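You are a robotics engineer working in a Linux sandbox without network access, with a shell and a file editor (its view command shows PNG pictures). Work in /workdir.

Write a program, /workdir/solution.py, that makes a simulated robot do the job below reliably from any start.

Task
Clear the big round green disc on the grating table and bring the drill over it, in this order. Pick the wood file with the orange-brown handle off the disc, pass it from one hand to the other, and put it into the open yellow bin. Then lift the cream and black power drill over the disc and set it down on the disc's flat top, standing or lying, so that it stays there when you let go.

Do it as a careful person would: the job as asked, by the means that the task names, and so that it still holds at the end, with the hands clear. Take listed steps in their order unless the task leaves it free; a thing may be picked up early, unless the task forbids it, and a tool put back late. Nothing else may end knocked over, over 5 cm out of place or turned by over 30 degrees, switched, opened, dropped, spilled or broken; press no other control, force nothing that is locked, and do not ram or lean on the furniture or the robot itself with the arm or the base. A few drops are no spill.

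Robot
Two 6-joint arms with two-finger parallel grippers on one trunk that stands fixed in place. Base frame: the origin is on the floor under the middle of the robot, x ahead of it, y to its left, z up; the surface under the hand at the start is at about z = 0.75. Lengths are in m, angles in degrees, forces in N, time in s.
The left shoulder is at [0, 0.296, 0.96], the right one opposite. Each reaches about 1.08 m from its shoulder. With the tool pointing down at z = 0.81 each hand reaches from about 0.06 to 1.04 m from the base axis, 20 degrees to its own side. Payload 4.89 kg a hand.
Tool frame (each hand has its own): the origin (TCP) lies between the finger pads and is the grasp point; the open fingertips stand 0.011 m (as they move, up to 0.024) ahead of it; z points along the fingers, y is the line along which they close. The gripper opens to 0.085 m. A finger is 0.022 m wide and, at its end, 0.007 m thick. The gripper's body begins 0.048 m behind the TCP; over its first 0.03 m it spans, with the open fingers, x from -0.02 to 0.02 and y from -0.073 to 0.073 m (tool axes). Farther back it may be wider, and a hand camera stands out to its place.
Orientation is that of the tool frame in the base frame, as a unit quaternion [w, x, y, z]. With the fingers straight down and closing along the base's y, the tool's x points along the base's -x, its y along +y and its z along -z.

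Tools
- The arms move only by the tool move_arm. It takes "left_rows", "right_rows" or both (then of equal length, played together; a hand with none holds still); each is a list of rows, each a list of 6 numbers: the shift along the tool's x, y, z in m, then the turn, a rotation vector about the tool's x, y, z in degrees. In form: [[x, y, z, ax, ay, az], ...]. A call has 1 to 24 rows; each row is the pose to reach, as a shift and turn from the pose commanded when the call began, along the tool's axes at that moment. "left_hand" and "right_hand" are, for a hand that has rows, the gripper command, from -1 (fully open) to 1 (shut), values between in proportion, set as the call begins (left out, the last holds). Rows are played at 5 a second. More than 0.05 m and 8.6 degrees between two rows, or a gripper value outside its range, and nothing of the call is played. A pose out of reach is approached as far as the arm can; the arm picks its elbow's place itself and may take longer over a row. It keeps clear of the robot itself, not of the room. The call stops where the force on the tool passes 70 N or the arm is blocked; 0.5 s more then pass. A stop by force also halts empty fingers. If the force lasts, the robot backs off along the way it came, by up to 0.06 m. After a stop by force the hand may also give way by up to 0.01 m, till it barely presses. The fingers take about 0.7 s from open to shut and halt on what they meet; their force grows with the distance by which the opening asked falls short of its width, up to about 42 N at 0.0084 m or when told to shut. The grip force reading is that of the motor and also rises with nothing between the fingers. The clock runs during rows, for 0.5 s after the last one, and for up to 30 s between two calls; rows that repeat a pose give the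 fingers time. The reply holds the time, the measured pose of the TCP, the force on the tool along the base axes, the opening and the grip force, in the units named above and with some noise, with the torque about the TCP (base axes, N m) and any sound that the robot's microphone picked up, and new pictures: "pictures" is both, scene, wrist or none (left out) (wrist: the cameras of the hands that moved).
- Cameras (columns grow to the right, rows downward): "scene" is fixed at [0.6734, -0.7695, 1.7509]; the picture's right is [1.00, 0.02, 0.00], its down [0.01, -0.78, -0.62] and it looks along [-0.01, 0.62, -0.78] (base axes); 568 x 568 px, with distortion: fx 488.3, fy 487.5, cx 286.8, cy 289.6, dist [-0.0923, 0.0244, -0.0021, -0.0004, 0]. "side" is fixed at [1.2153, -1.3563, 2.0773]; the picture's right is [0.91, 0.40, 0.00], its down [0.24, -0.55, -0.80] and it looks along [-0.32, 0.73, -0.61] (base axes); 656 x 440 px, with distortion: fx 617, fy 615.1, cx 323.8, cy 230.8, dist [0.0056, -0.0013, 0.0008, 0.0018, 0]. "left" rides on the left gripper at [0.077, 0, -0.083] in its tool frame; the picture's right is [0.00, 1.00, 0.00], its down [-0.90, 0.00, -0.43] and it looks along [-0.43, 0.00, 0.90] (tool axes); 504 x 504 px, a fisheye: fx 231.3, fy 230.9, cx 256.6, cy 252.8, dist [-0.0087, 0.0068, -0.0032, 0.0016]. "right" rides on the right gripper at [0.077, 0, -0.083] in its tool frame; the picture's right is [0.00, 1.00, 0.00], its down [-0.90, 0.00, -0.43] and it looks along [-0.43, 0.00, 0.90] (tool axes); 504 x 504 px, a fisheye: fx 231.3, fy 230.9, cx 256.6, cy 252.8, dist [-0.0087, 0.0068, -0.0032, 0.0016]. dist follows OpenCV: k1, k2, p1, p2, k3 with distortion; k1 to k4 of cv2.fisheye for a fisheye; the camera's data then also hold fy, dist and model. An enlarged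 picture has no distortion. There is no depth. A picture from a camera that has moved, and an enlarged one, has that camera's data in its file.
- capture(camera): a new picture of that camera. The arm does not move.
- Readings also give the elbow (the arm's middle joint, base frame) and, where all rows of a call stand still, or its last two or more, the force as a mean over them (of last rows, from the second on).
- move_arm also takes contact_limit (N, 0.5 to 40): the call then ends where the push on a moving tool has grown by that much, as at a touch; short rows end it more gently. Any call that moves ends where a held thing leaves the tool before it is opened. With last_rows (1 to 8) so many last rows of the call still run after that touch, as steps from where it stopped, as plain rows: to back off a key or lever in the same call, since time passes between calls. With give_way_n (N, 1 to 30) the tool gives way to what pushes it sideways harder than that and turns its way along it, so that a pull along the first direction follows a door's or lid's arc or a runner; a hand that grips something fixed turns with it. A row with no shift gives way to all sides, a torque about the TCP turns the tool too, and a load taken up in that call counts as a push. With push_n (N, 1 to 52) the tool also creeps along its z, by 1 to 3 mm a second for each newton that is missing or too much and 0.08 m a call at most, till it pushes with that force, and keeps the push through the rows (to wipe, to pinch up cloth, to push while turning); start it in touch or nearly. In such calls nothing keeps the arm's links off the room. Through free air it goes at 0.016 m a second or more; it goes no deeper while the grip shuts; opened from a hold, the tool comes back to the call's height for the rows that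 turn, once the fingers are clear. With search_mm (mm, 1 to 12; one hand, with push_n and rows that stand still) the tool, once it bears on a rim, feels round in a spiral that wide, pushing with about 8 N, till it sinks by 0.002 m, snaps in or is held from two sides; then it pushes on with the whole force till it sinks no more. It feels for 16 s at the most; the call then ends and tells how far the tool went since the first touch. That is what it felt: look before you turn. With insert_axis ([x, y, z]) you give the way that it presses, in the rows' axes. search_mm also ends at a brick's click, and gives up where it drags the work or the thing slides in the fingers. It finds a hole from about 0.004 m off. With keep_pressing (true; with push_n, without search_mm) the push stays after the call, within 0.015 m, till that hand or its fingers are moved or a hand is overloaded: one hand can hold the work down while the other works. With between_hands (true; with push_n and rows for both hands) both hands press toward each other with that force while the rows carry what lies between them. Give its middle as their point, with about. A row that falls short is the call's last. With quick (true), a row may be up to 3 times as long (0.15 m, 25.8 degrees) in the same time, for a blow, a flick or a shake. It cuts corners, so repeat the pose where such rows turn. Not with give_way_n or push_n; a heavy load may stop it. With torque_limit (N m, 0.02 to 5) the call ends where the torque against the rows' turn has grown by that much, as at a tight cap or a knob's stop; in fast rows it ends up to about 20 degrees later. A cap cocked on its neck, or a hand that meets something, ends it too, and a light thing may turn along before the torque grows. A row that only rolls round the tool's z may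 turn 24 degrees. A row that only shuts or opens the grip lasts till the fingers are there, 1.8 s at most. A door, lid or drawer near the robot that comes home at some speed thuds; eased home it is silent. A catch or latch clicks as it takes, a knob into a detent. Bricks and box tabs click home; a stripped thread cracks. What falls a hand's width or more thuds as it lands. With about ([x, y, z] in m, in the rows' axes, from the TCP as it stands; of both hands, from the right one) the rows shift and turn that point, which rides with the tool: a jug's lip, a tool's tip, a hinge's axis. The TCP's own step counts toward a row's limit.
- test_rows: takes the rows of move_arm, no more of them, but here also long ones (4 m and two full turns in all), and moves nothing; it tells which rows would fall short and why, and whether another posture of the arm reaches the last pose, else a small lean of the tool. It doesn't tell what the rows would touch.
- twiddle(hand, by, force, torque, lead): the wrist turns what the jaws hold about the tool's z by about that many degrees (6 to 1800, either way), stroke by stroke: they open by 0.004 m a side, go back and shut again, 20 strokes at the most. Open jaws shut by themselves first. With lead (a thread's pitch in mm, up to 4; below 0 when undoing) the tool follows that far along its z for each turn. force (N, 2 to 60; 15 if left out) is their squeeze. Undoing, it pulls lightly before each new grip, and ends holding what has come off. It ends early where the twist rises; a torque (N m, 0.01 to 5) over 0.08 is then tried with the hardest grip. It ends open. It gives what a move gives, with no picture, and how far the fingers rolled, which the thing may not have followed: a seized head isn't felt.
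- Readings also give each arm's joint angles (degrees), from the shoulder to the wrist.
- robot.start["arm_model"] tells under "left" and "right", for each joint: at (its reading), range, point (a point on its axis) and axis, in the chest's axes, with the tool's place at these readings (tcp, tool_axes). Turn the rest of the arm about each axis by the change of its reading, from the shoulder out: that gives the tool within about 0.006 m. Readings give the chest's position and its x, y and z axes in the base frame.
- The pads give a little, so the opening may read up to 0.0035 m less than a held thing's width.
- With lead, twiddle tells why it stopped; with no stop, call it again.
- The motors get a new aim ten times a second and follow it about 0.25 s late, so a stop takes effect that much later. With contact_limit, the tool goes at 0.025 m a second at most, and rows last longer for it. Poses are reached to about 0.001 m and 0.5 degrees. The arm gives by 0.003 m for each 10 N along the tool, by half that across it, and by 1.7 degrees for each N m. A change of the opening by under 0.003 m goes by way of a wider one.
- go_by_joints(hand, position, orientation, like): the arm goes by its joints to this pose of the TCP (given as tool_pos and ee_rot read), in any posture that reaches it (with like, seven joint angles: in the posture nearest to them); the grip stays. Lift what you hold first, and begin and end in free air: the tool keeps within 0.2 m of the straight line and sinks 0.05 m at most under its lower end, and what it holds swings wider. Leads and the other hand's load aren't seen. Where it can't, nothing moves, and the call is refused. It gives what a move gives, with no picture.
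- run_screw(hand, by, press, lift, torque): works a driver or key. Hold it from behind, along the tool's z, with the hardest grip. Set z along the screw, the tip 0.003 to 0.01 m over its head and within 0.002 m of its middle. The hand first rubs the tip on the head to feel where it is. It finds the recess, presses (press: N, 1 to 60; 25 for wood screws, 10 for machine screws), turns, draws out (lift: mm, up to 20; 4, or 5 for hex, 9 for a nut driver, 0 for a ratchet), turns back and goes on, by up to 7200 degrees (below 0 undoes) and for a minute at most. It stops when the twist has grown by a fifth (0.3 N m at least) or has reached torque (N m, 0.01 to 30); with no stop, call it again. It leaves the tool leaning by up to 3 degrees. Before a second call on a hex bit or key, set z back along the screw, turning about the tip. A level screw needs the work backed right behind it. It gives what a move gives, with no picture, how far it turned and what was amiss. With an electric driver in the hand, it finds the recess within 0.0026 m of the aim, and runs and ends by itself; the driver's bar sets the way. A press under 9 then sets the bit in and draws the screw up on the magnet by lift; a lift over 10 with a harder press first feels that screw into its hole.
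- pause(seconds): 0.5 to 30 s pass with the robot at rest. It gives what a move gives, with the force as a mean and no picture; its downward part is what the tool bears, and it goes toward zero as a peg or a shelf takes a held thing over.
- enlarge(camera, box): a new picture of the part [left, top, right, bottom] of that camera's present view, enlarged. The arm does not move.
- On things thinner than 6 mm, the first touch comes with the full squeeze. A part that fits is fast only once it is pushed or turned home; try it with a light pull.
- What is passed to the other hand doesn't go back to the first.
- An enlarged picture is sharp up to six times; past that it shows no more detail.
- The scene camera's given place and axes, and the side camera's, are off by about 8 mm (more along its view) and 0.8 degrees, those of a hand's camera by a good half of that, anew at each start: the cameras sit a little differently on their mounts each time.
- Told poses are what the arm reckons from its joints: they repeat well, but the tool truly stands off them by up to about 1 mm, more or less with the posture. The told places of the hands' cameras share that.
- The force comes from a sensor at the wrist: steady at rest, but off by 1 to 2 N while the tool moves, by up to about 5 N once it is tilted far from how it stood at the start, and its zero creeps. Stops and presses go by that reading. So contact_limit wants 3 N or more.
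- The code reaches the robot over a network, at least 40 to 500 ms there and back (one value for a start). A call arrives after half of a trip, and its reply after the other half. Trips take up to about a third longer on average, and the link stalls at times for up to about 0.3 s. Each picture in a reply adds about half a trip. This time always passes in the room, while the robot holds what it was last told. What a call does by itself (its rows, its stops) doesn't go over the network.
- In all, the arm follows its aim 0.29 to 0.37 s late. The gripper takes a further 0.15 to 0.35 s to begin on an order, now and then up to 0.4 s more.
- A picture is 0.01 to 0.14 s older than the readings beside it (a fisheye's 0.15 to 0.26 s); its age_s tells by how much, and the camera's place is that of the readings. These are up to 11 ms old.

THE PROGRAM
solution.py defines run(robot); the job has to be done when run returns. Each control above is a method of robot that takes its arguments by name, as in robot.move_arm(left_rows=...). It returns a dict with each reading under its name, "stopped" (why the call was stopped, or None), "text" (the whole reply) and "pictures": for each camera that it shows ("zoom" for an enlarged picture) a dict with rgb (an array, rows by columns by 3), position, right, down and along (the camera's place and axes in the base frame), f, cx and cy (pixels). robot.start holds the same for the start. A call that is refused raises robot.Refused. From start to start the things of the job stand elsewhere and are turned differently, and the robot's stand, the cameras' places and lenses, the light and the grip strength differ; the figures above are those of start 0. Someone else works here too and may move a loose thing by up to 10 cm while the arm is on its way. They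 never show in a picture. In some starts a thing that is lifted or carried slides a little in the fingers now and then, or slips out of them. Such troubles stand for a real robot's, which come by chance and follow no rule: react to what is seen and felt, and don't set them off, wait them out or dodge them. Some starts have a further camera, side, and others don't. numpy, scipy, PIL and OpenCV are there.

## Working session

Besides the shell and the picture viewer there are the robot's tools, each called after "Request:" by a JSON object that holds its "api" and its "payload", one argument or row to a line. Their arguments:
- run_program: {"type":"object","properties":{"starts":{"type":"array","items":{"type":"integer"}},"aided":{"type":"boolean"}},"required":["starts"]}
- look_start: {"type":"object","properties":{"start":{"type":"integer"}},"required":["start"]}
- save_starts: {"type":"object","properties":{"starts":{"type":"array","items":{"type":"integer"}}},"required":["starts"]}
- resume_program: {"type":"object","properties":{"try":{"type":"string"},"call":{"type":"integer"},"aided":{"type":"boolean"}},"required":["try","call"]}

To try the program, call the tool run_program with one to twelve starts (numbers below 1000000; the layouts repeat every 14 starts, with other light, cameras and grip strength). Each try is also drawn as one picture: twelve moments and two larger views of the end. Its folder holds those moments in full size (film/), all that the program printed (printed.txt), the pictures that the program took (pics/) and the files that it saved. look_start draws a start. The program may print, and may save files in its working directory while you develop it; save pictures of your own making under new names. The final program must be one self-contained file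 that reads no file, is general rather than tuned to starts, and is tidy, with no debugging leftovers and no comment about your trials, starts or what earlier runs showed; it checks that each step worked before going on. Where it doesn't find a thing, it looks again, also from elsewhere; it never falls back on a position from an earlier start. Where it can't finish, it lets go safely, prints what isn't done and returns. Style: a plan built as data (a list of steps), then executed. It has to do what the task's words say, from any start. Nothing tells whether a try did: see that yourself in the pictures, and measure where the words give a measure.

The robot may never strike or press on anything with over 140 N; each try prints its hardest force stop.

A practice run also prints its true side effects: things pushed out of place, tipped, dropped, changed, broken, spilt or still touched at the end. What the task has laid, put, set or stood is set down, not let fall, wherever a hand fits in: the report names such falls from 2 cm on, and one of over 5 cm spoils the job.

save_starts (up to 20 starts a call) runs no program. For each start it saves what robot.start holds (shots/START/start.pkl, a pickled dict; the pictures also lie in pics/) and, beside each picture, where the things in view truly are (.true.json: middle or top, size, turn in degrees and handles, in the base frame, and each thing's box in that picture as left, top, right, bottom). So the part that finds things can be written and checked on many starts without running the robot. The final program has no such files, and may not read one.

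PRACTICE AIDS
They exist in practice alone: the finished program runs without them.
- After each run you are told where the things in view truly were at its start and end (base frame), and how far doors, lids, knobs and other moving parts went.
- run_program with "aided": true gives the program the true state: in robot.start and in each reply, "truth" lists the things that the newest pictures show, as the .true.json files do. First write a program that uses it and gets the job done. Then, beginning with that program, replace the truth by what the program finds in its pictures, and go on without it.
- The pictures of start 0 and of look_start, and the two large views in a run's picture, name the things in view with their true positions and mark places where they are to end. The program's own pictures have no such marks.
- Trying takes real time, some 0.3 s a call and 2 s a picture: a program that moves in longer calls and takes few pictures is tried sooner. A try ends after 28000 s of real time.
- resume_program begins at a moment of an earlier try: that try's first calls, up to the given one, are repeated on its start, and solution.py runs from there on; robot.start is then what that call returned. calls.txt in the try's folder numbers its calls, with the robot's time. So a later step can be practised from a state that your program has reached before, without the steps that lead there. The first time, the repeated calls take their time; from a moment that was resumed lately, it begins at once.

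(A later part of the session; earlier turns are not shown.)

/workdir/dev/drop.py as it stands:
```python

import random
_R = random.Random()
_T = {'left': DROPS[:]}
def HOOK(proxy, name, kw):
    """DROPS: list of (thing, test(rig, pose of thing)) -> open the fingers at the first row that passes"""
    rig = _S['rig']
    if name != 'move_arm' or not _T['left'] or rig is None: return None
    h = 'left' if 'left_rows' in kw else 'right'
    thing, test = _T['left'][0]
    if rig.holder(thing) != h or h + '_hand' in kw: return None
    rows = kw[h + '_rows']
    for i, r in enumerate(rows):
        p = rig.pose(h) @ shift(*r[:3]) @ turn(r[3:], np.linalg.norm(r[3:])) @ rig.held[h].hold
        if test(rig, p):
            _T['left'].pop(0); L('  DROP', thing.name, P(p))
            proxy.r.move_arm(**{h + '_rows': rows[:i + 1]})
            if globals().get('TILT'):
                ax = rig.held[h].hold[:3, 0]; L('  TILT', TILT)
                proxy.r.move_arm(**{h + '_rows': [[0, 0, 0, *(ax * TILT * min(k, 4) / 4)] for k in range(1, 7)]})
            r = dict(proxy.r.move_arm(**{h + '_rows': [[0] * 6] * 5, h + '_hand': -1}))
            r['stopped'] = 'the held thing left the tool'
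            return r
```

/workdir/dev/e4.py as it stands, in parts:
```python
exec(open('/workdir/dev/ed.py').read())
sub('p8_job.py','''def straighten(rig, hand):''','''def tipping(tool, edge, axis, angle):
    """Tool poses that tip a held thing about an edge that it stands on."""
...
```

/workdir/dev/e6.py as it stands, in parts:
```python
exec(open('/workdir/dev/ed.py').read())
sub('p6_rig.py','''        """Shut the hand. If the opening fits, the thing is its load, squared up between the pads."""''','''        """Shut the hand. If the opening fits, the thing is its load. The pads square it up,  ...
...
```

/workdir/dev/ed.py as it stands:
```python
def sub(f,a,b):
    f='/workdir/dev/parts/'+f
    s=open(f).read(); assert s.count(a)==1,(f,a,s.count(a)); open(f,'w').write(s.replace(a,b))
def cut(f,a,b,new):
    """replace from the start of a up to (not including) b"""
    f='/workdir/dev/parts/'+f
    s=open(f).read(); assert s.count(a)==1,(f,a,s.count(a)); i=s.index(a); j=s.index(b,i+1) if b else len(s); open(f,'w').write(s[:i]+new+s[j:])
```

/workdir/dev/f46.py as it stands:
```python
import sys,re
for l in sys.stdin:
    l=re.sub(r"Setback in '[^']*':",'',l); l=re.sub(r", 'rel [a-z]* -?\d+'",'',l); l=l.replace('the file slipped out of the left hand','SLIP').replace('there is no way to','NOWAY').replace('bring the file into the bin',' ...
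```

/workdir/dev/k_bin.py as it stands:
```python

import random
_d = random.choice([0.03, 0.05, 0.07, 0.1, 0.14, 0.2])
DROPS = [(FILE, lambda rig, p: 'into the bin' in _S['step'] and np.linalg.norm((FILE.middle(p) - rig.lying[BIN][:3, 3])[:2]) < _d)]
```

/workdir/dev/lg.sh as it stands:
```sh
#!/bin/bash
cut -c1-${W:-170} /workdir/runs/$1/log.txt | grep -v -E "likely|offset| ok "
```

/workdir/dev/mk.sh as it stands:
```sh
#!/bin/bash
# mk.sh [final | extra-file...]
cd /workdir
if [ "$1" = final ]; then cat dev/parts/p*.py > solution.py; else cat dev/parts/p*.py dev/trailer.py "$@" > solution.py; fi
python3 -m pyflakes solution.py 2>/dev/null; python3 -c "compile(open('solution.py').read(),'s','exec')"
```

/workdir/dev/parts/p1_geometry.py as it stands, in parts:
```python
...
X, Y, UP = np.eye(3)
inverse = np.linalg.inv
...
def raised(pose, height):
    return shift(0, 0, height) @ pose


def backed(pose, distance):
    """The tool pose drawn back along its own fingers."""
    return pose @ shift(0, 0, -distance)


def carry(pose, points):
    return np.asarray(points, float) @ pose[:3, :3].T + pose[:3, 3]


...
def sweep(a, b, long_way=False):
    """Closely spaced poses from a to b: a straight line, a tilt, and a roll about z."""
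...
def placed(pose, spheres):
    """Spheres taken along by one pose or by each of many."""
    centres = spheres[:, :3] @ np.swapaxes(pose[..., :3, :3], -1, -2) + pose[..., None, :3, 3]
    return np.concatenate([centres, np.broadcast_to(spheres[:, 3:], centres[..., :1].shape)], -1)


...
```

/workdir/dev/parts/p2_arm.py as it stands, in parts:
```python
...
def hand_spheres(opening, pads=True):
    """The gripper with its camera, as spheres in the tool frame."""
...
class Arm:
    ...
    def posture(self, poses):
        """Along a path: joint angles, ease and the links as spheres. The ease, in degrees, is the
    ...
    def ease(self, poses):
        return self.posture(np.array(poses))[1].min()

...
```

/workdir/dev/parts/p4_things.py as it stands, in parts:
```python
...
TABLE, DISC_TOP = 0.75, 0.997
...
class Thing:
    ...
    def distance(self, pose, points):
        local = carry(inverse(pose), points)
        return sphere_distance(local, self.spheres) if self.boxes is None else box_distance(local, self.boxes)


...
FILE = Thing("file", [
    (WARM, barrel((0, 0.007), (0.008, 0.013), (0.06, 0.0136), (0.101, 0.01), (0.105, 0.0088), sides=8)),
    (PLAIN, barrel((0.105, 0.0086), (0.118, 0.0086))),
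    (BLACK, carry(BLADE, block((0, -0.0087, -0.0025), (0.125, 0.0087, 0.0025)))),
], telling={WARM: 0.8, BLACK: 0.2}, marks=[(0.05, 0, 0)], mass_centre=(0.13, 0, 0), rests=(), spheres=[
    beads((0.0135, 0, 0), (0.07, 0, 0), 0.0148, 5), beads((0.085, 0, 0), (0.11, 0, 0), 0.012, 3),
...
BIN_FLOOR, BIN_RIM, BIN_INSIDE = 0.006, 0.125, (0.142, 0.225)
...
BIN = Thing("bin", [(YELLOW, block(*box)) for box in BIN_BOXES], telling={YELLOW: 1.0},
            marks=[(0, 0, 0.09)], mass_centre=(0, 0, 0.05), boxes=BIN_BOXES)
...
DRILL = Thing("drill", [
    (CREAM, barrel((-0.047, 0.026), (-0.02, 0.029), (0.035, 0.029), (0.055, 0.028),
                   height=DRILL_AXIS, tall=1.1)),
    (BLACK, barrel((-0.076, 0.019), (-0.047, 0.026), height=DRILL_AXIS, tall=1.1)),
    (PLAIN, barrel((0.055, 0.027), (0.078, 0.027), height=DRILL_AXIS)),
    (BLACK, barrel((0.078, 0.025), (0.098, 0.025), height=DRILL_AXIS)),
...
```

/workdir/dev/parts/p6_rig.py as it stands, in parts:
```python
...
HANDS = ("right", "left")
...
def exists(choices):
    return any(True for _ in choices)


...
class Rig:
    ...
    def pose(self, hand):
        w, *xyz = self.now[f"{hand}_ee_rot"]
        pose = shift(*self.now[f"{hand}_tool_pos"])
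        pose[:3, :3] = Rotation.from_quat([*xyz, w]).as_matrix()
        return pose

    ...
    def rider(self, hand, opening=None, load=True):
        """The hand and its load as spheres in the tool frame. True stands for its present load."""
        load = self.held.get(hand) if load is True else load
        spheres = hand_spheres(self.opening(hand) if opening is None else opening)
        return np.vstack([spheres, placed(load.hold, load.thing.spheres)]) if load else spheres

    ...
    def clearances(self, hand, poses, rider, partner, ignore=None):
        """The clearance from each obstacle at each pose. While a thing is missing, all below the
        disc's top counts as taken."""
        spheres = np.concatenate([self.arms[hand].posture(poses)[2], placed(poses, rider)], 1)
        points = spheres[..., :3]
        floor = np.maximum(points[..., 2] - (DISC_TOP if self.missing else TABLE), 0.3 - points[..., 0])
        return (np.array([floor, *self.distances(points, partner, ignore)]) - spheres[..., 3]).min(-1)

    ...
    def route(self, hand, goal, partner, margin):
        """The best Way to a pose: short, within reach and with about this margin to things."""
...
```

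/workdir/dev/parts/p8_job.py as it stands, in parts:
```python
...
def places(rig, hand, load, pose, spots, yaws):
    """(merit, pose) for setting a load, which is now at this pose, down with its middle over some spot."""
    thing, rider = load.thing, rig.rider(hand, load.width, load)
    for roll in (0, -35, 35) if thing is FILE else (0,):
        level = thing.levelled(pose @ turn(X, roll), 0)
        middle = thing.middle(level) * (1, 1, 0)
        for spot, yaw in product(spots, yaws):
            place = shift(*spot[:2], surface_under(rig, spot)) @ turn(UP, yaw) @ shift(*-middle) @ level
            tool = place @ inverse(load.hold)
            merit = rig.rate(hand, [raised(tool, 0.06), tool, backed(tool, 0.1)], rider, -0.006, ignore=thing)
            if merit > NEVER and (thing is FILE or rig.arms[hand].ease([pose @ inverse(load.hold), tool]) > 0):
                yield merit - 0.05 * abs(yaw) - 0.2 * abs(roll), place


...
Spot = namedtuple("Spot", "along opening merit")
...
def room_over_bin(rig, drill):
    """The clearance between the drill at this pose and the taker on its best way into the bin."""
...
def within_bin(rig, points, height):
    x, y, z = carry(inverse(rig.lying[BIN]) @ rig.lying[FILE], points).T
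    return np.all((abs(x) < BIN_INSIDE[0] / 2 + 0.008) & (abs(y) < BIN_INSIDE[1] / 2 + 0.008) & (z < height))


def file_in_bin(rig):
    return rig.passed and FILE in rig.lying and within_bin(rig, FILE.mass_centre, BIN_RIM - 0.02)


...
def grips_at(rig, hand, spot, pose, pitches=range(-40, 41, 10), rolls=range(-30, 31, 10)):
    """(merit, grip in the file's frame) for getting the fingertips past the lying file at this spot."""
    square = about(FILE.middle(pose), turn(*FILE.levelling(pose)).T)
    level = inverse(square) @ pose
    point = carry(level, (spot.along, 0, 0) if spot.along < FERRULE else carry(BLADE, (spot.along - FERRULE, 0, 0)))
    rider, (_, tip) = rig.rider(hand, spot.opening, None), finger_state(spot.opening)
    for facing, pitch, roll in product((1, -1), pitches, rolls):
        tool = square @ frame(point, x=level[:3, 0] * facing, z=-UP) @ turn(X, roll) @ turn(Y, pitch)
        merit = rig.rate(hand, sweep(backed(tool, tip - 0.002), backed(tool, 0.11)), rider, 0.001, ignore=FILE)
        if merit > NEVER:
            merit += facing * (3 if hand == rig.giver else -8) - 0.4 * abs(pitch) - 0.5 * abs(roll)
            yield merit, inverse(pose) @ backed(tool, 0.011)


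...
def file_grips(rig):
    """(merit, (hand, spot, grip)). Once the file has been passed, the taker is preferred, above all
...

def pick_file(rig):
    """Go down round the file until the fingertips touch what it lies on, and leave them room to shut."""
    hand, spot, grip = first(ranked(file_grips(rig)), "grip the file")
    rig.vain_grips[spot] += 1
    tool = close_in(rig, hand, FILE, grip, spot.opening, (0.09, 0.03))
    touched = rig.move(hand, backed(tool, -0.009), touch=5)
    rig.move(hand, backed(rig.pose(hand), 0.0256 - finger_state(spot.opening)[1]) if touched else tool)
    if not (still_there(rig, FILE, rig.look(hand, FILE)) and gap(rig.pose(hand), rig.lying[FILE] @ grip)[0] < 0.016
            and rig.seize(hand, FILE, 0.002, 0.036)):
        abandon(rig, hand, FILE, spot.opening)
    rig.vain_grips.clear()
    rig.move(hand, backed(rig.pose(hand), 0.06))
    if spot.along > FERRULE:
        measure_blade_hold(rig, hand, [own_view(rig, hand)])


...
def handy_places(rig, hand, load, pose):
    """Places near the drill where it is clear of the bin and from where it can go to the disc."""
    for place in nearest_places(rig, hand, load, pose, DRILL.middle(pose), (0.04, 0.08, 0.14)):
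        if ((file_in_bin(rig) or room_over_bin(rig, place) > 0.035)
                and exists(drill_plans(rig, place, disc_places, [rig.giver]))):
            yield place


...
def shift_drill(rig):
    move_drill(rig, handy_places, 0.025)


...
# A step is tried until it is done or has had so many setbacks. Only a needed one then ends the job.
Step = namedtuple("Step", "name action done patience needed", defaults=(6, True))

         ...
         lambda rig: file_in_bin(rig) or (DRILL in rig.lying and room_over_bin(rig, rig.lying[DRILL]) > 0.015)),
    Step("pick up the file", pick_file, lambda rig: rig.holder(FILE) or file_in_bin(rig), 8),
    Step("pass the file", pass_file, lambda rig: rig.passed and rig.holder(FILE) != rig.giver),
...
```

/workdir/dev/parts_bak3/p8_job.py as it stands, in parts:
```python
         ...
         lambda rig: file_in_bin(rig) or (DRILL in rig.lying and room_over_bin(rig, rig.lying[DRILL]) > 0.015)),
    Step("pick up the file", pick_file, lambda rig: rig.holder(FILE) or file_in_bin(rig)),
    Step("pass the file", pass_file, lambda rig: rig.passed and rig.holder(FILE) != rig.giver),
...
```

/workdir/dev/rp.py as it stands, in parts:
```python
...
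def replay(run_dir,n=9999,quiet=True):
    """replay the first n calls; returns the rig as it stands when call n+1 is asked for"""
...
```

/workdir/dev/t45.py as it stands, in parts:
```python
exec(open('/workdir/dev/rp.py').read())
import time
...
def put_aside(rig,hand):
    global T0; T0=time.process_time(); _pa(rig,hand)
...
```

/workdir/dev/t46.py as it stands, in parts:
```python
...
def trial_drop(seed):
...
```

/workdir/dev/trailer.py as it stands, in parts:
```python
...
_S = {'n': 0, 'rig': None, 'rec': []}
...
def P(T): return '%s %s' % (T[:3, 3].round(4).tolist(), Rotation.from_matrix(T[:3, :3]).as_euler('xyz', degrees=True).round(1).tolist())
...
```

```bash
cd /workdir; python3 - <<'E'
exec(open('/workdir/dev/ed.py').read())
sub('p8_job.py','sweep(backed(tool, tip - 0.002), backed(tool, 0.11))','sweep(backed(tool, tip - 0.004), backed(tool, 0.11))')
sub('p8_job.py','''def pick_file(rig):
    """Go down round the file until the fingertips touch what it lies on, and leave them room to shut."""
    hand, spot, grip''','''def crowds_file(rig, drill):
    """Whether the drill at this pose is in the way of a hand that comes down on the file's handle."""
    if FILE not in rig.lying or file_in_bin(rig):
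        return False
    handle = carry(rig.lying[FILE], FILE.marks[0])
    return DRILL.distance(drill, np.linspace(handle, handle + 0.25 * UP, 6)).min() < 0.11


def pick_file(rig):
    """Go down round the file until the fingertips touch what it lies on, and leave them room to shut."""
    if crowds_file(rig, rig.lying[DRILL]) and not exists(file_grips(rig)):
        shift_drill(rig)
    hand, spot, grip''')
sub('p8_job.py','''    """Places near the drill where it is clear of the bin and from where it can go to the disc."""''','''    """Places near the drill where it is clear of bin and file, and from where it can go to the disc."""''')
sub('p8_job.py','''        if ((file_in_bin(rig) or room_over_bin(rig, place) > 0.035)
''','''        if ((file_in_bin(rig) or room_over_bin(rig, place) > 0.035) and not crowds_file(rig, place)
''')
sub('p8_job.py','''"name action done patience needed", defaults=(6, True))''','''"name action done patience needed", defaults=(8, True))''')
sub('p8_job.py','''file_in_bin(rig), 8),''','''file_in_bin(rig)),''')
E
(python3 dev/t46.py 8 22 26 11 13 15 16 42 43 44 45 46 47 48 49 50 > dev/a.txt & python3 dev/t46.py 31 36 28 38 51 52 53 54 55 56 57 58 59 60 61 62 > dev/b.txt; wait); cat dev/a.txt dev/b.txt | python3 dev/f46.py | sed 's/ease[0-9]* //; s/arm14 //'
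```

```text
seed 8 8 t321 cpu15  disc-3 file5 bin2 drill10 ['[0.87, 0.1] gaps [167, 49, 36]'] [  SLIP,   NOWAY bin]
seed 22 8 t164 cpu14  disc2 file13 bin95 drill12 ['[0.82, 0.07] gaps [119, 11, 44]'] [  SLIP,   NOWAY grip the file,   NOWAY grip the file, ' Not done: pick up the file; pass th
seed 26 12 t120 cpu13  disc2 file13 bin223 drill117 ['[0.58, -0.07] gaps [8, 86, 139]'] [  SLIP,   NOWAY grip the file,   NOWAY grip the file, ' Not done: pick up the file; pass
seed 11 11 t222 cpu12  disc-3 file5 bin-1 drill2 ['[0.71, 0.1] gaps [110, 119, 62]'] [  SLIP]
seed 13 13 t256 cpu14  disc-3 file5 bin2 drill1 ['[0.68, 0.2] gaps [148, 42, 55]'] [  SLIP]
seed 15 1 t260 cpu19  disc-3 file5 bin2 drill12 ['[0.61, 0.06] gaps [105, 17, 140]'] [  SLIP,   NOWAY bin]
seed 16 2 t141 cpu9  disc-11 file11 bin173 drill116 ['[0.73, -0.22] gaps [14, 199, 156]'] [  SLIP,   NOWAY set the file down,   NOWAY set the file down, ' Not done: put the file
seed 42 0 t227 cpu12  disc-3 file5 bin2 drill6 ['[0.63, -0.0] gaps [32, 83, 83]'] [  SLIP]
seed 43 1 t229 cpu8  disc-3 file5 bin2 drill12 ['[0.5, 0.2] gaps [227, 43, 270]'] [  SLIP]
seed 44 2 t230 cpu8  disc-3 file5 bin2 drill12 ['[0.6, -0.27] gaps [14, 163, 222]'] [  SLIP]
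seed 45 3 t133 cpu11  disc2 file13 bin166 drill75 ['[0.75, 0.11] gaps [93, 12, 19]'] [  SLIP,   NOWAY grip the file,   NOWAY grip the file, ' Not done: pick up the file; pass th
seed 46 4 t247 cpu13  disc-3 file5 bin2 drill12 ['[0.69, 0.15] gaps [127, 25, 128]'] [  SLIP,   NOWAY bin]
seed 47 5 t306 cpu32 ROOM disc-6 file5 bin2 drill8 ['rel drill -5', '[0.63, -0.0] gaps [6, 15, 121]'] [  SLIP,   NOWAY bin]
seed 48 6 t234 cpu9  disc-3 file5 bin-1 drill12 ['[0.7, -0.01] gaps [77, 104, 63]'] [  SLIP]
seed 49 7 t221 cpu9  disc-3 file5 bin2 drill8 ['[0.58, 0.31] gaps [259, 6, 230]'] [  SLIP]
seed 50 8 t258 cpu21  disc-3 file5 bin2 drill5 ['[0.73, 0.03] gaps [141, 49, 10]', 'shallow19'] [  SLIP,   NOWAY bin]
seed 31 3 t324 cpu14  disc-3 file5 bin2 drill0 ['[0.84, 0.15] gaps [211, 9, 45]'] [  SLIP,   NOWAY bin]
seed 36 8 t330 cpu55  disc-3 file5 bin-6 drill12 ['[0.82, 0.09] gaps [185, 15, 41]'] [  SLIP,   NOWAY bin]
seed 28 0 t289 cpu41  disc-3 file5 bin2 drill-8 ['[0.69, 0.18] gaps [133, 6, 121]'] [  SLIP,   NOWAY bin]
seed 38 10 t125 cpu12  disc2 file13 bin197 drill118 ['[0.55, -0.08] gaps [7, 119, 156]'] [  SLIP,   NOWAY grip the file,   NOWAY grip the file, ' Not done: pick up the file; pas
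seed 51 9 t224 cpu9  disc-3 file5 bin-1 drill12 ['[0.66, 0.2] gaps [222, 26, 176]'] [  SLIP]
seed 52 10 t262 cpu12  disc-3 file5 bin2 drill12 ['[0.6, 0.04] gaps [82, 39, 111]'] [  SLIP,   NOWAY bin]
seed 53 11 t264 cpu11  disc-3 file5 bin2 drill8 ['[0.67, 0.09] gaps [145, 132, 8]', 'shallow18'] [  SLIP,   NOWAY bin]
seed 54 12 t270 cpu23  disc-3 file5 bin2 drill12 ['[0.66, 0.08] gaps [95, 14, 86]'] [  SLIP,   NOWAY bin]
seed 55 13 t185 cpu15  disc2 file13 bin56 drill8 ['[0.7, 0.29] gaps [233, 9, 49]'] [  SLIP,   NOWAY grip the file,   NOWAY grip the file, ' Not done: pick up the file; pass the f
seed 56 0 t255 cpu18  disc-3 file5 bin2 drill12 ['[0.67, 0.05] gaps [61, 58, 75]'] [  SLIP,   NOWAY bin]
seed 57 1 t260 cpu11  disc-3 file5 bin2 drill12 ['[0.59, 0.05] gaps [130, 38, 157]'] [  SLIP,   NOWAY bin]
seed 58 2 t238 cpu8  disc-3 file9 bin0 drill12 ['[0.69, -0.24] gaps [14, 151, 172]'] [  SLIP]
seed 59 3 t180 cpu13  disc2 file13 bin68 drill12 ['[0.83, 0.14] gaps [184, 29, 34]'] [  SLIP,   NOWAY grip the file,   NOWAY grip the file, ' Not done: pick up the file; pass the
seed 60 4 t231 cpu9  disc-3 file5 bin2 drill12 ['[0.53, 0.04] gaps [118, 75, 142]'] [  SLIP]
seed 61 5 t269 cpu22 ROOM disc-3 file5 bin-1 drill8 ['rel drill -5', '[0.69, -0.18] gaps [14, 168, 142]'] [  SLIP]
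seed 62 6 t241 cpu9  disc-3 file5 bin2 drill6 ['[0.69, -0.02] gaps [25, 17, 110]'] [  SLIP]
```

```bash
cd /workdir; cat > dev/t47.py <<'E'
import sys; A=sys.argv[1:]; sys.argv=['a','b','c'][:1]
exec(open('/workdir/dev/t46.py').read())
pr=builtins.print
give_up=lambda rig,step: None
for a in A:
    trial_drop(int(a)); rig=_S['rig']
    if FILE in rig.lying:
        pr('file in bin frame',P(inverse(rig.lying[BIN])@rig.lying[FILE]),'drill',P(inverse(rig.lying[BIN])@rig.lying[DRILL]),'bin',P(rig.lying[BIN]),crowds_file(rig,rig.lying[DRILL]))
        for hand in HANDS:
            for spot in [Spot(0.012,0.04,0),Spot(0.025,0.042,0),Spot(0.06,0.042,0),Spot(0.1,0.036,0),Spot(0.136,0.03,0),Spot(0.17,0.03,0)]:
                g=sorted(grips_at(rig,hand,spot,rig.lying[FILE],range(-60,61,10),range(-40,41,10)),key=lambda o:-o[0])
                if g: pr('  ',hand,spot[:2],len(g),round(g[0][0]),P(g[0][1]))
    else:
        h='left'; pr(P(rig.pose(h)),P(rig.held[h].hold),rig.arms[h].posture(rig.pose(h)[None])[:2])
        def set_down(rig,hand,poses,hover):
            pr(len(poses))
            for p in poses[:25:4]:
                g=raised(p@inverse(rig.held[hand].hold),hover); w=rig.route(hand,g,None,0.05); pr(P(p),w.state,round(w.cost),rig.arms[h].ease(w.path),rig.clearances(h,w.path,rig.rider(h),None).min(1))
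        put_aside(rig,h)
E
python3 dev/t47.py 22 55 59 45 26 38 16 | python3 dev/f46.py | cut -c1-170
```

```text
8 t151 cpu12  ease13 disc2 arm14 file13 bin95 drill12 ['[0.82, 0.07] gaps [119, 11, 44]'] [  SLIP,   NOWAY grip the file,   NOWAY grip the file,   NOWAY grip the file]
file in bin frame [-0.0973, -0.0655, 0.014] [0.0, 0.4, 104.7] drill [-0.2841, 0.0113, 0.0] [-0.0, 0.0, 45.0] bin [0.805, 0.214, 0.75] [0.0, 0.0, 120.0] False
13 t170 cpu13  ease9 disc2 arm14 file13 bin56 drill8 ['[0.7, 0.29] gaps [233, 9, 49]'] [  SLIP,   NOWAY grip the file,   NOWAY grip the file,   NOWAY grip the file]
file in bin frame [-0.0972, -0.0773, 0.014] [0.0, 0.4, 98.5] drill [-0.1868, -0.1995, 0.0] [0.0, 0.0, 117.0] bin [0.795, 0.375, 0.75] [0.0, 0.0, 63.0] False
left (0.1, 0.036) 1 -10 [0.0999, 0.0038, 0.0103] [160.0, -0.4, 0.0]
3 t166 cpu12  ease8 disc2 arm14 file13 bin68 drill12 ['[0.83, 0.14] gaps [184, 29, 34]'] [  SLIP,   NOWAY grip the file,   NOWAY grip the file,   NOWAY grip the file]
file in bin frame [-0.126, -0.0731, 0.014] [0.0, 0.4, 86.2] drill [-0.2576, 0.0536, 0.0] [0.0, 0.0, 54.0] bin [0.845, 0.272, 0.75] [0.0, 0.0, 111.0] False
3 t124 cpu11  ease10 disc2 arm14 file13 bin166 drill75 ['[0.75, 0.11] gaps [93, 12, 19]'] [  SLIP,   NOWAY grip the file,   NOWAY grip the file,   NOWAY grip the file]
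file in bin frame [0.0133, 0.1453, 0.014] [0.0, 0.4, -178.8] drill [-0.2152, 0.0365, 0.0] [0.0, 0.0, 69.0] bin [0.845, 0.272, 0.75] [0.0, 0.0, 111.0] False
12 t117 cpu11  ease19 disc2 arm14 file13 bin223 drill117 ['[0.58, -0.07] gaps [8, 86, 139]'] [  SLIP,   NOWAY grip the file,   NOWAY grip the file,   NOWAY grip the file]
file in bin frame [0.1279, -0.3879, 0.014] [0.0, 0.4, 81.3] drill [0.2838, 0.0417, 0.0] [0.0, 0.0, -137.0] bin [0.652, 0.221, 0.75] [0.0, 0.0, -43.0] False
10 t120 cpu11  ease10 disc2 arm14 file13 bin197 drill118 ['[0.55, -0.08] gaps [7, 119, 156]'] [  SLIP,   NOWAY grip the file,   NOWAY grip the file,   NOWAY grip the file
file in bin frame [0.0735, 0.2937, 0.014] [0.0, 0.4, -41.5] drill [-0.1544, 0.3606, 0.0] [0.0, 0.0, -47.0] bin [0.519, 0.191, 0.75] [0.0, 0.0, -133.0] False
2 t141 cpu8  ease21 disc-11 arm14 file11 bin173 drill116 ['[0.73, -0.22] gaps [14, 199, 156]'] [  SLIP,   NOWAY set the file down,   NOWAY set the file down,   NOWAY set 
[0.7726, -0.1256, 1.0678] [-160.0, -0.0, -127.2] [0.2247, -0.0034, 0.0017] [-160.0, -0.3, 179.9] (array([[ 27.992,  48.413,  38.733, 106.904,  86.856,  81.325]]), array([
0
```

```bash
cd /workdir; python3 - <<'E'
exec(open('/workdir/dev/ed.py').read())
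sub('p8_job.py','''    """Whether the drill at this pose is in the way of a hand that comes down on the file's handle."""''','''    """Whether the drill at this pose is in the way of a hand that comes down on the fallen file."""''')
sub('p8_job.py','''    return DRILL.distance(drill, np.linspace(handle, handle + 0.25 * UP, 6)).min() < 0.11''','''    return handle[2] < DISC_TOP and DRILL.distance(drill, np.linspace(handle, handle + 0.25 * UP, 6)).min() < 0.15''')
sub('p8_job.py','''        middle = thing.middle(level) * (1, 1, 0)
''','''        fingers = placed(level @ inverse(load.hold), hand_spheres(load.width))
        level = raised(level, np.clip((fingers[:, 3] - fingers[:, 2]).max(), 0, 0.012))
        middle = thing.middle(level) * (1, 1, 0)
''')
E
(python3 dev/t46.py 8 16 31 36 59 45 55 > dev/a.txt & python3 dev/mock.py 0 2 5 13 > dev/b.txt; wait); cat dev/a.txt dev/b.txt | python3 dev/f46.py | sed 's/ease[0-9]* //; s/arm14 //'
```

```text
seed 8 8 t333 cpu52  disc-3 file6 bin-7 drill12 ['[0.87, 0.1] gaps [167, 49, 36]'] [  SLIP,   NOWAY bin]
seed 16 2 t266 cpu10  disc-11 file5 bin2 drill12 ['[0.73, -0.22] gaps [14, 199, 156]'] [  SLIP,   NOWAY bin]
seed 31 3 t319 cpu21  disc-3 file6 bin2 drill12 ['[0.84, 0.15] gaps [211, 9, 45]'] [  SLIP,   NOWAY bin]
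seed 36 8 t295 cpu25  disc-3 file5 bin2 drill12 ['[0.82, 0.09] gaps [185, 15, 41]'] [  SLIP,   NOWAY bin]
seed 59 3 t179 cpu12  disc2 file13 bin81 drill12 ['[0.83, 0.14] gaps [184, 29, 34]'] [  SLIP,   NOWAY grip the file,   NOWAY grip the file, ' Not done: pick up the file; pass the
seed 45 3 t280 cpu17  disc-3 file5 bin2 drill10 ['[0.75, 0.11] gaps [93, 12, 19]'] [  SLIP]
seed 55 13 t184 cpu11  disc2 file13 bin56 drill8 ['[0.7, 0.29] gaps [233, 9, 49]'] [  SLIP,   NOWAY grip the file,   NOWAY grip the file, ' Not done: pick up the file; pass the f
0 t191 cpu6  disc-3 file8 bin2 drill12 ['rel file 9'] []
2 t194 cpu6  disc-3 file8 bin1 drill12 ['rel file 9'] []
5 t242 cpu20 ROOM disc-3 file8 bin2 drill8 ['rel drill -5'] []
13 t207 cpu6  disc-3 file8 bin2 drill8 ['rel file 9'] []
```

```bash
cd /workdir; for s in 8 28; do python3 dev/t46.py $s > dev/a.txt; tail -1 dev/a.txt | cut -c1-140; grep -v -E "likely|offset| ok |>>" dev/a.txt | sed -n '/slipped/,/STEP set the drill/p' | cut -c1-130; done
```

```text
8 t333 cpu45 calls154 pics56  ease7@77 disc-3@147 arm14@49 file6@127 bin-7@112 drill12@71 ['[0.87, 0.1] gaps [167, 49, 36]', 'rel drill -5',
[58 97] ## Setback in 'put the file into the bin': the file slipped out of the left hand
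[58 97] STEP find the bin, the file and the drill
[64 110]  two sides ['0.90', '0.90'] 1.00 [0.988, 0.1575, 0.764] [0.0, 0.4, -151.5]
[64 110] STEP pick up the file
[68 123]  recheck drill agr 0.90 shown 1.00 moved 0.0 [0.938, 0.008, 0.75] [0.0, 0.0, 180.0]
[70 127]  recheck drill agr 0.90 shown 1.00 moved 0.0 [0.938, 0.008, 0.75] [0.0, 0.0, 180.0]
[72 130]  recheck drill agr 0.90 shown 1.00 moved 0.0 [0.938, 0.008, 0.75] [0.0, 0.0, 180.0]
[79 145]  hold right drill agr 0.90 [-0.05, 0.0, 0.2011] [-180.0, 25.0, -180.0] w 0.058
[83 151]  recheck drill agr 0.90 shown 1.00 moved 0.0 [0.8807, -0.0543, 0.75] [-0.0, 0.0, 165.0]
[88 169]  recheck file agr 0.90 shown 1.00 moved 0.0 [0.988, 0.1575, 0.764] [0.0, 0.4, -151.5]
[91 175]  recheck file agr 0.90 shown 1.00 moved 0.0 [0.988, 0.1575, 0.764] [0.0, 0.4, -151.5]
[94 178]  recheck file agr 0.90 shown 1.00 moved 0.0 [0.988, 0.1575, 0.764] [0.0, 0.4, -151.5]
[96 182] STEP put the file into the bin
[105 216]  recheck file agr 0.90 shown 1.00 moved 3.0 [1.0267, 0.1999, 0.7664] [35.0, 0.3, 148.5]
[105 216] ## Setback in 'put the file into the bin': there is no way to bring the file into the bin
[105 216] STEP pick up the file
[107 220]  recheck file agr 0.90 shown 1.00 moved 0.0 [1.0267, 0.1999, 0.7664] [35.0, 0.3, 148.5]
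[110 225]  recheck file agr 0.90 shown 1.00 moved 0.0 [1.0267, 0.1999, 0.7664] [35.0, 0.3, 148.5]
[113 229]  recheck file agr 0.90 shown 1.00 moved 0.0 [1.0267, 0.1999, 0.7664] [35.0, 0.3, 148.5]
[116 234]  hold left file agr 0.90 [0.1359, -0.0012, 0.0079] [-145.0, -0.3, -180.0] w 0.005
[116 234] STEP put the file into the bin
[121 255]  recheck bin agr 0.90 shown 1.00 moved 0.0 [0.805, 0.214, 0.75] [0.0, 0.0, 120.0]
[121 255]  detector 0.90 moved 0.0
[123 257]  recheck bin agr 0.90 shown 1.00 moved 0.0 [0.805, 0.214, 0.75] [0.0, 0.0, 120.0]
[130 276]  recheck bin agr 0.90 shown 1.00 moved 0.0 [0.805, 0.214, 0.75] [0.0, 0.0, 120.0]
[131 277]  recheck file agr 0.90 shown 1.00 moved 10.0 [0.8671, 0.3193, 0.7824] [37.8, 2.2, -121.7]
[131 277] STEP set the drill on the disc
0 t289 cpu72 calls136 pics51  ease18@122 disc-3@129 arm14@51 file5@108 bin2@105 drill-8@79 ['[0.69, 0.18] gaps [133, 6, 121]', 'rel file -1'
[61 108] ## Setback in 'put the file into the bin': the file slipped out of the left hand
[61 108] STEP find the bin, the file and the drill
[67 121]  two sides ['0.90', '0.90'] 1.00 [0.6627, 0.0487, 0.764] [0.0, 0.4, 77.1]
[67 121] STEP pick up the file
[70 131]  recheck file agr 0.90 shown 1.00 moved 0.0 [0.6627, 0.0487, 0.764] [0.0, 0.4, 77.1]
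[73 136]  recheck file agr 0.90 shown 1.00 moved 0.0 [0.6627, 0.0487, 0.764] [0.0, 0.4, 77.1]
[76 140]  recheck file agr 0.90 shown 1.00 moved 0.0 [0.6627, 0.0487, 0.764] [0.0, 0.4, 77.1]
[78 144] STEP put the file into the bin
[86 171]  recheck file agr 0.90 shown 1.00 moved 0.0 [0.8277, 0.4422, 0.764] [0.0, 0.4, -72.9]
[86 171] ## Setback in 'put the file into the bin': there is no way to bring the file into the bin
[86 171] STEP pick up the file
[89 179]  recheck file agr 0.90 shown 1.00 moved 0.0 [0.8277, 0.4422, 0.764] [0.0, 0.4, -72.9]
[92 185]  recheck file agr 0.90 shown 1.00 moved 0.0 [0.8277, 0.4422, 0.764] [0.0, 0.4, -72.9]
[95 189]  recheck file agr 0.90 shown 1.00 moved 0.0 [0.8277, 0.4422, 0.764] [0.0, 0.4, -72.9]
[98 193]  hold left file agr 0.90 [0.1359, -0.0, 0.0102] [-180.0, -0.4, -180.0] w 0.005
[98 193] STEP put the file into the bin
[102 207]  recheck bin agr 0.90 shown 1.00 moved 0.0 [0.598, 0.239, 0.75] [0.0, 0.0, -24.0]
[102 207]  detector 0.90 moved 0.0
[104 210]  recheck bin agr 0.90 shown 1.00 moved 0.0 [0.598, 0.239, 0.75] [0.0, 0.0, -24.0]
[111 229]  recheck bin agr 0.90 shown 1.00 moved 0.0 [0.598, 0.239, 0.75] [0.0, 0.0, -24.0]
[112 229]  recheck file agr 0.90 shown 1.00 moved 7.6 [0.6107, 0.1171, 0.778] [2.8, 1.7, 95.9]
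[112 229] STEP set the drill on the disc
```

```bash
cd /workdir; python3 - <<'E'
exec(open('/workdir/dev/ed.py').read())
sub('p8_job.py','''    return rig.passed and FILE in rig.lying and within_bin(rig, FILE.mass_centre, BIN_RIM - 0.02)''',
'''    """Whether the file has been passed, and both its middle and its lower end are in the bin."""
    if not rig.passed or FILE not in rig.lying:
        return False
    foot = (0.04 if rig.lying[FILE][2, 0] > 0 else 0.2, 0, 0)
    return within_bin(rig, [FILE.mass_centre, foot], BIN_RIM - 0.02)''')
E
sed -n 84,89p runs/018_start75/calls.txt; echo "RESUME=('/workdir/runs/018_start75/rec.pkl',86)" > dev/res.py; dev/mk.sh dev/res.py; cat > dev/t48.py <<'E'
exec(open('/workdir/dev/rp.py').read())
replay(sys.argv[1],int(sys.argv[2]),quiet=False)
E
python3 dev/t48.py 018_start75 91 | grep -v -E "likely|offset| ok " | tail -8 | cut -c1-170
```

```text
84 178.2 s move_arm
85 181.8 s move_arm
86 184.5 s move_arm
87 187.2 s pause
88 189.7 s move_arm
89 193.6 s move_arm
[74 153]  hold right file agr 0.87 [-0.0491, -0.0, 0.0093] [-180.0, -0.6, 0.0] w 0.0293
[82 169]  hold left file agr 0.88 [0.1361, 0.0076, -0.0044] [-90.4, -5.0, -175.9] w 0.0049
[82 169] STEP put the file into the bin
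[85 178]   >> ['heard: thud'] [([-0.7, 1.7, 0.0], 0.0853)]
[86 187] ## Setback in 'put the file into the bin': the file slipped out of the left hand
[86 187] STEP find the bin, the file and the drill
[91 198]  two sides ['0.77', '0.77', '0.73', '0.73', '0.73', '0.76', '0.67', '0.67', '0.68', '0.63'] 1.00 [0.6429, -0.0268, 0.7562] [16.4, -39.6, 22.9]
[91 198] STEP pick up the file
```

Request:
{"api": "resume_program", "payload": {
  "try": "018_start75",
  "call": 87,
  "aided": true
}}

```text
start 75: the program ran to its end; ended at 399 s after 73 calls; force stops 0; side effects: none; picture: runs/019_start75/film.png
truly, at the start (base frame, m): wood file middle [0.701, -0.372, 1.012], turned 141.0 degrees; parts bin middle [0.738, 0.128, 0.812], turned -16.0 degrees; power drill middle [0.938, 0.108, 0.888], turned 180.0 degrees; green disc top top [0.764, -0.356, 0.997], turned 0.0 degrees
truly, at the end (base frame, m): wood file middle [0.753, 0.127, 0.766], turned 44.0 degrees; parts bin middle [0.743, 0.131, 0.812], turned -16.0 degrees; power drill middle [0.779, -0.36, 1.136], turned 150.0 degrees; green disc top top [0.764, -0.356, 0.997], turned 0.0 degrees; drill chuck middle [0.671, -0.299, 1.195], turned to 0.0 degrees (shut 0.0, open 360.0); drill torque collar middle [0.703, -0.317, 1.195], turned to 240.0 degrees (shut 0.0, open 240.0); drill speed switch middle [0.765, -0.353, 1.229], slid to 0.0 (shut 0.0, open 0.012); drill trigger middle [0.752, -0.345, 1.145], slid to -0.0 (shut 0.0, open 0.009); drill direction switch middle [0.768, -0.36, 1.163], slid to 0.005 (shut -0.005, open 0.005); battery release button middle [0.711, -0.322, 1.034], turned to -0.0 degrees (shut 0.0, open 12.0); drill battery middle [0.763, -0.352,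 1.023], turned 150.0 degrees
truly, parts that move: drill chuck turns from 0 (shut) to 360 (open) degrees: 0 at the start, 0 to 0 on the way, 0 at the end; drill torque collar turns from 0 (shut) to 240 (open) degrees: 240 at the start, 240 to 240 on the way, 240 at the end; drill speed switch slides from 0 (shut) to 12 (open) mm: 0 at the start, 0 to 0 on the way, 0 at the end; drill trigger slides from 0 (shut) to 9 (open) mm: -0 at the start, -0 to -0 on the way, -0 at the end; drill direction switch slides from -5 (shut) to 5 (open) mm: 5 at the start, 5 to 5 on the way, 5 at the end; battery release button turns from 0 (shut) to 12 (open) degrees: -0 at the start, -0 to -0 on the way, -0 at the end
[86] Setback in 'put the file into the bin': the file slipped out of the left hand
[105] Setback in 'put the file into the bin': the file slipped out of the left hand
[159] Done: the file is in the bin and the drill is on the disc.
```

```bash
cd /workdir; W=170 dev/lg.sh 019_start75 | sed -n '/^\[86 /,/set the drill/p'
```

```text
[86 187] ## Setback in 'put the file into the bin': the file slipped out of the left hand
[86 187] STEP find the bin, the file and the drill
[91 223]  two sides ['0.78', '0.77', '0.74', '0.73', '0.72', '0.74', '0.68', '0.68', '0.69', '0.63'] 1.00 [0.6433, -0.027, 0.7552] [15.8, -41.8, 24.7]
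[91 223]  found file [0.726, 0.011, 0.837] truth [0.729, 0.014, 0.832] 28.0 132 [0.741, 0.923]
[91 223] STEP pick up the file
[93 230]  recheck file agr 0.77 shown 1.00 moved 2.5 [0.6442, -0.0263, 0.7544] [16.2, -42.6, 24.2]
[96 236]  recheck file agr 0.77 shown 1.00 moved 3.5 [0.6441, -0.0262, 0.756] [16.6, -41.6, 23.6]
[97 236]   >> ['stopped in row 5 (left hand): the force on the tool changed by as much as was asked; the c'] [([0.0, 1.6, 1.8], 0.0365)]
[99 240]  recheck file agr 0.78 shown 1.00 moved 1.7 [0.6445, -0.0251, 0.7548] [17.0, -41.8, 22.9]
[102 246]  hold left file agr 0.85 [0.1818, -0.0076, 0.0433] [89.3, 10.0, 175.8] w 0.0049
[102 246] STEP put the file into the bin
[104 253]   >> ['heard: thud', 'stopped in row 12 (left hand): the held thing left the tool; the commanded pose is now the'] [([0.4, 1.7, 0.0], 0.0)]
[105 258] ## Setback in 'put the file into the bin': the file slipped out of the left hand
[105 258] STEP find the bin, the file and the drill
[110 270]  two sides ['0.79', '0.78', '0.77', '0.76', '0.79', '0.76', '0.75', '0.75', '0.68', '0.67'] 1.00 [0.6906, 0.3238, 0.764] [0.0, 0.4, 11.9]
[110 270]  found file [0.81, 0.349, 0.763] truth [0.808, 0.351, 0.76] 14.0 130 [0.73, 0.79]
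[110 270] STEP pick up the file
[112 275]  recheck file agr 0.82 shown 1.00 moved 5.1 [0.69, 0.3227, 0.764] [0.0, 0.4, 13.2]
[115 282]  recheck file agr 0.83 shown 1.00 moved 0.6 [0.6895, 0.3224, 0.764] [0.0, 0.4, 13.3]
[116 282]   >> ['stopped in row 5 (left hand): the force on the tool changed by as much as was asked; the c'] [([-0.7, 0.9, 1.0], 0.0365)]
[118 286]  recheck file agr 0.87 shown 1.00 moved 0.9 [0.6893, 0.322, 0.764] [0.0, 0.4, 13.5]
[121 291]  hold left file agr 0.96 [0.1352, 0.0076, 0.0044] [-90.3, -4.1, -175.9] w 0.0049
[121 291] STEP put the file into the bin
[123 296]  recheck bin agr 0.97 shown 0.39 moved 6.0 [0.7434, 0.1324, 0.75] [0.0, 0.0, -16.1]
[123 296]  detector 0.97 moved 2.6
[125 299]  recheck bin agr 0.97 shown 0.45 moved 0.7 [0.7436, 0.1322, 0.75] [0.0, 0.0, -15.9]
[132 319]  recheck bin agr 0.97 shown 0.91 moved 1.2 [0.7444, 0.133, 0.75] [0.0, 0.0, -15.9]
[133 319]  recheck file agr 0.83 shown 1.00 moved 9.9 [0.6659, 0.0426, 0.7699] [87.1, 0.0, 44.7]
[133 319] STEP set the drill on the disc
```

```bash
cd /workdir; sed -i 's/_d = random.choice(.*/_d = random.choice([0.12, 0.15, 0.18, 0.22])/' dev/k_bin.py; dev/mk.sh dev/k_bin.py dev/drop.py; grep -n "_d = random" solution.py
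```

```text
1760:_d = random.choice([0.12, 0.15, 0.18, 0.22])
```

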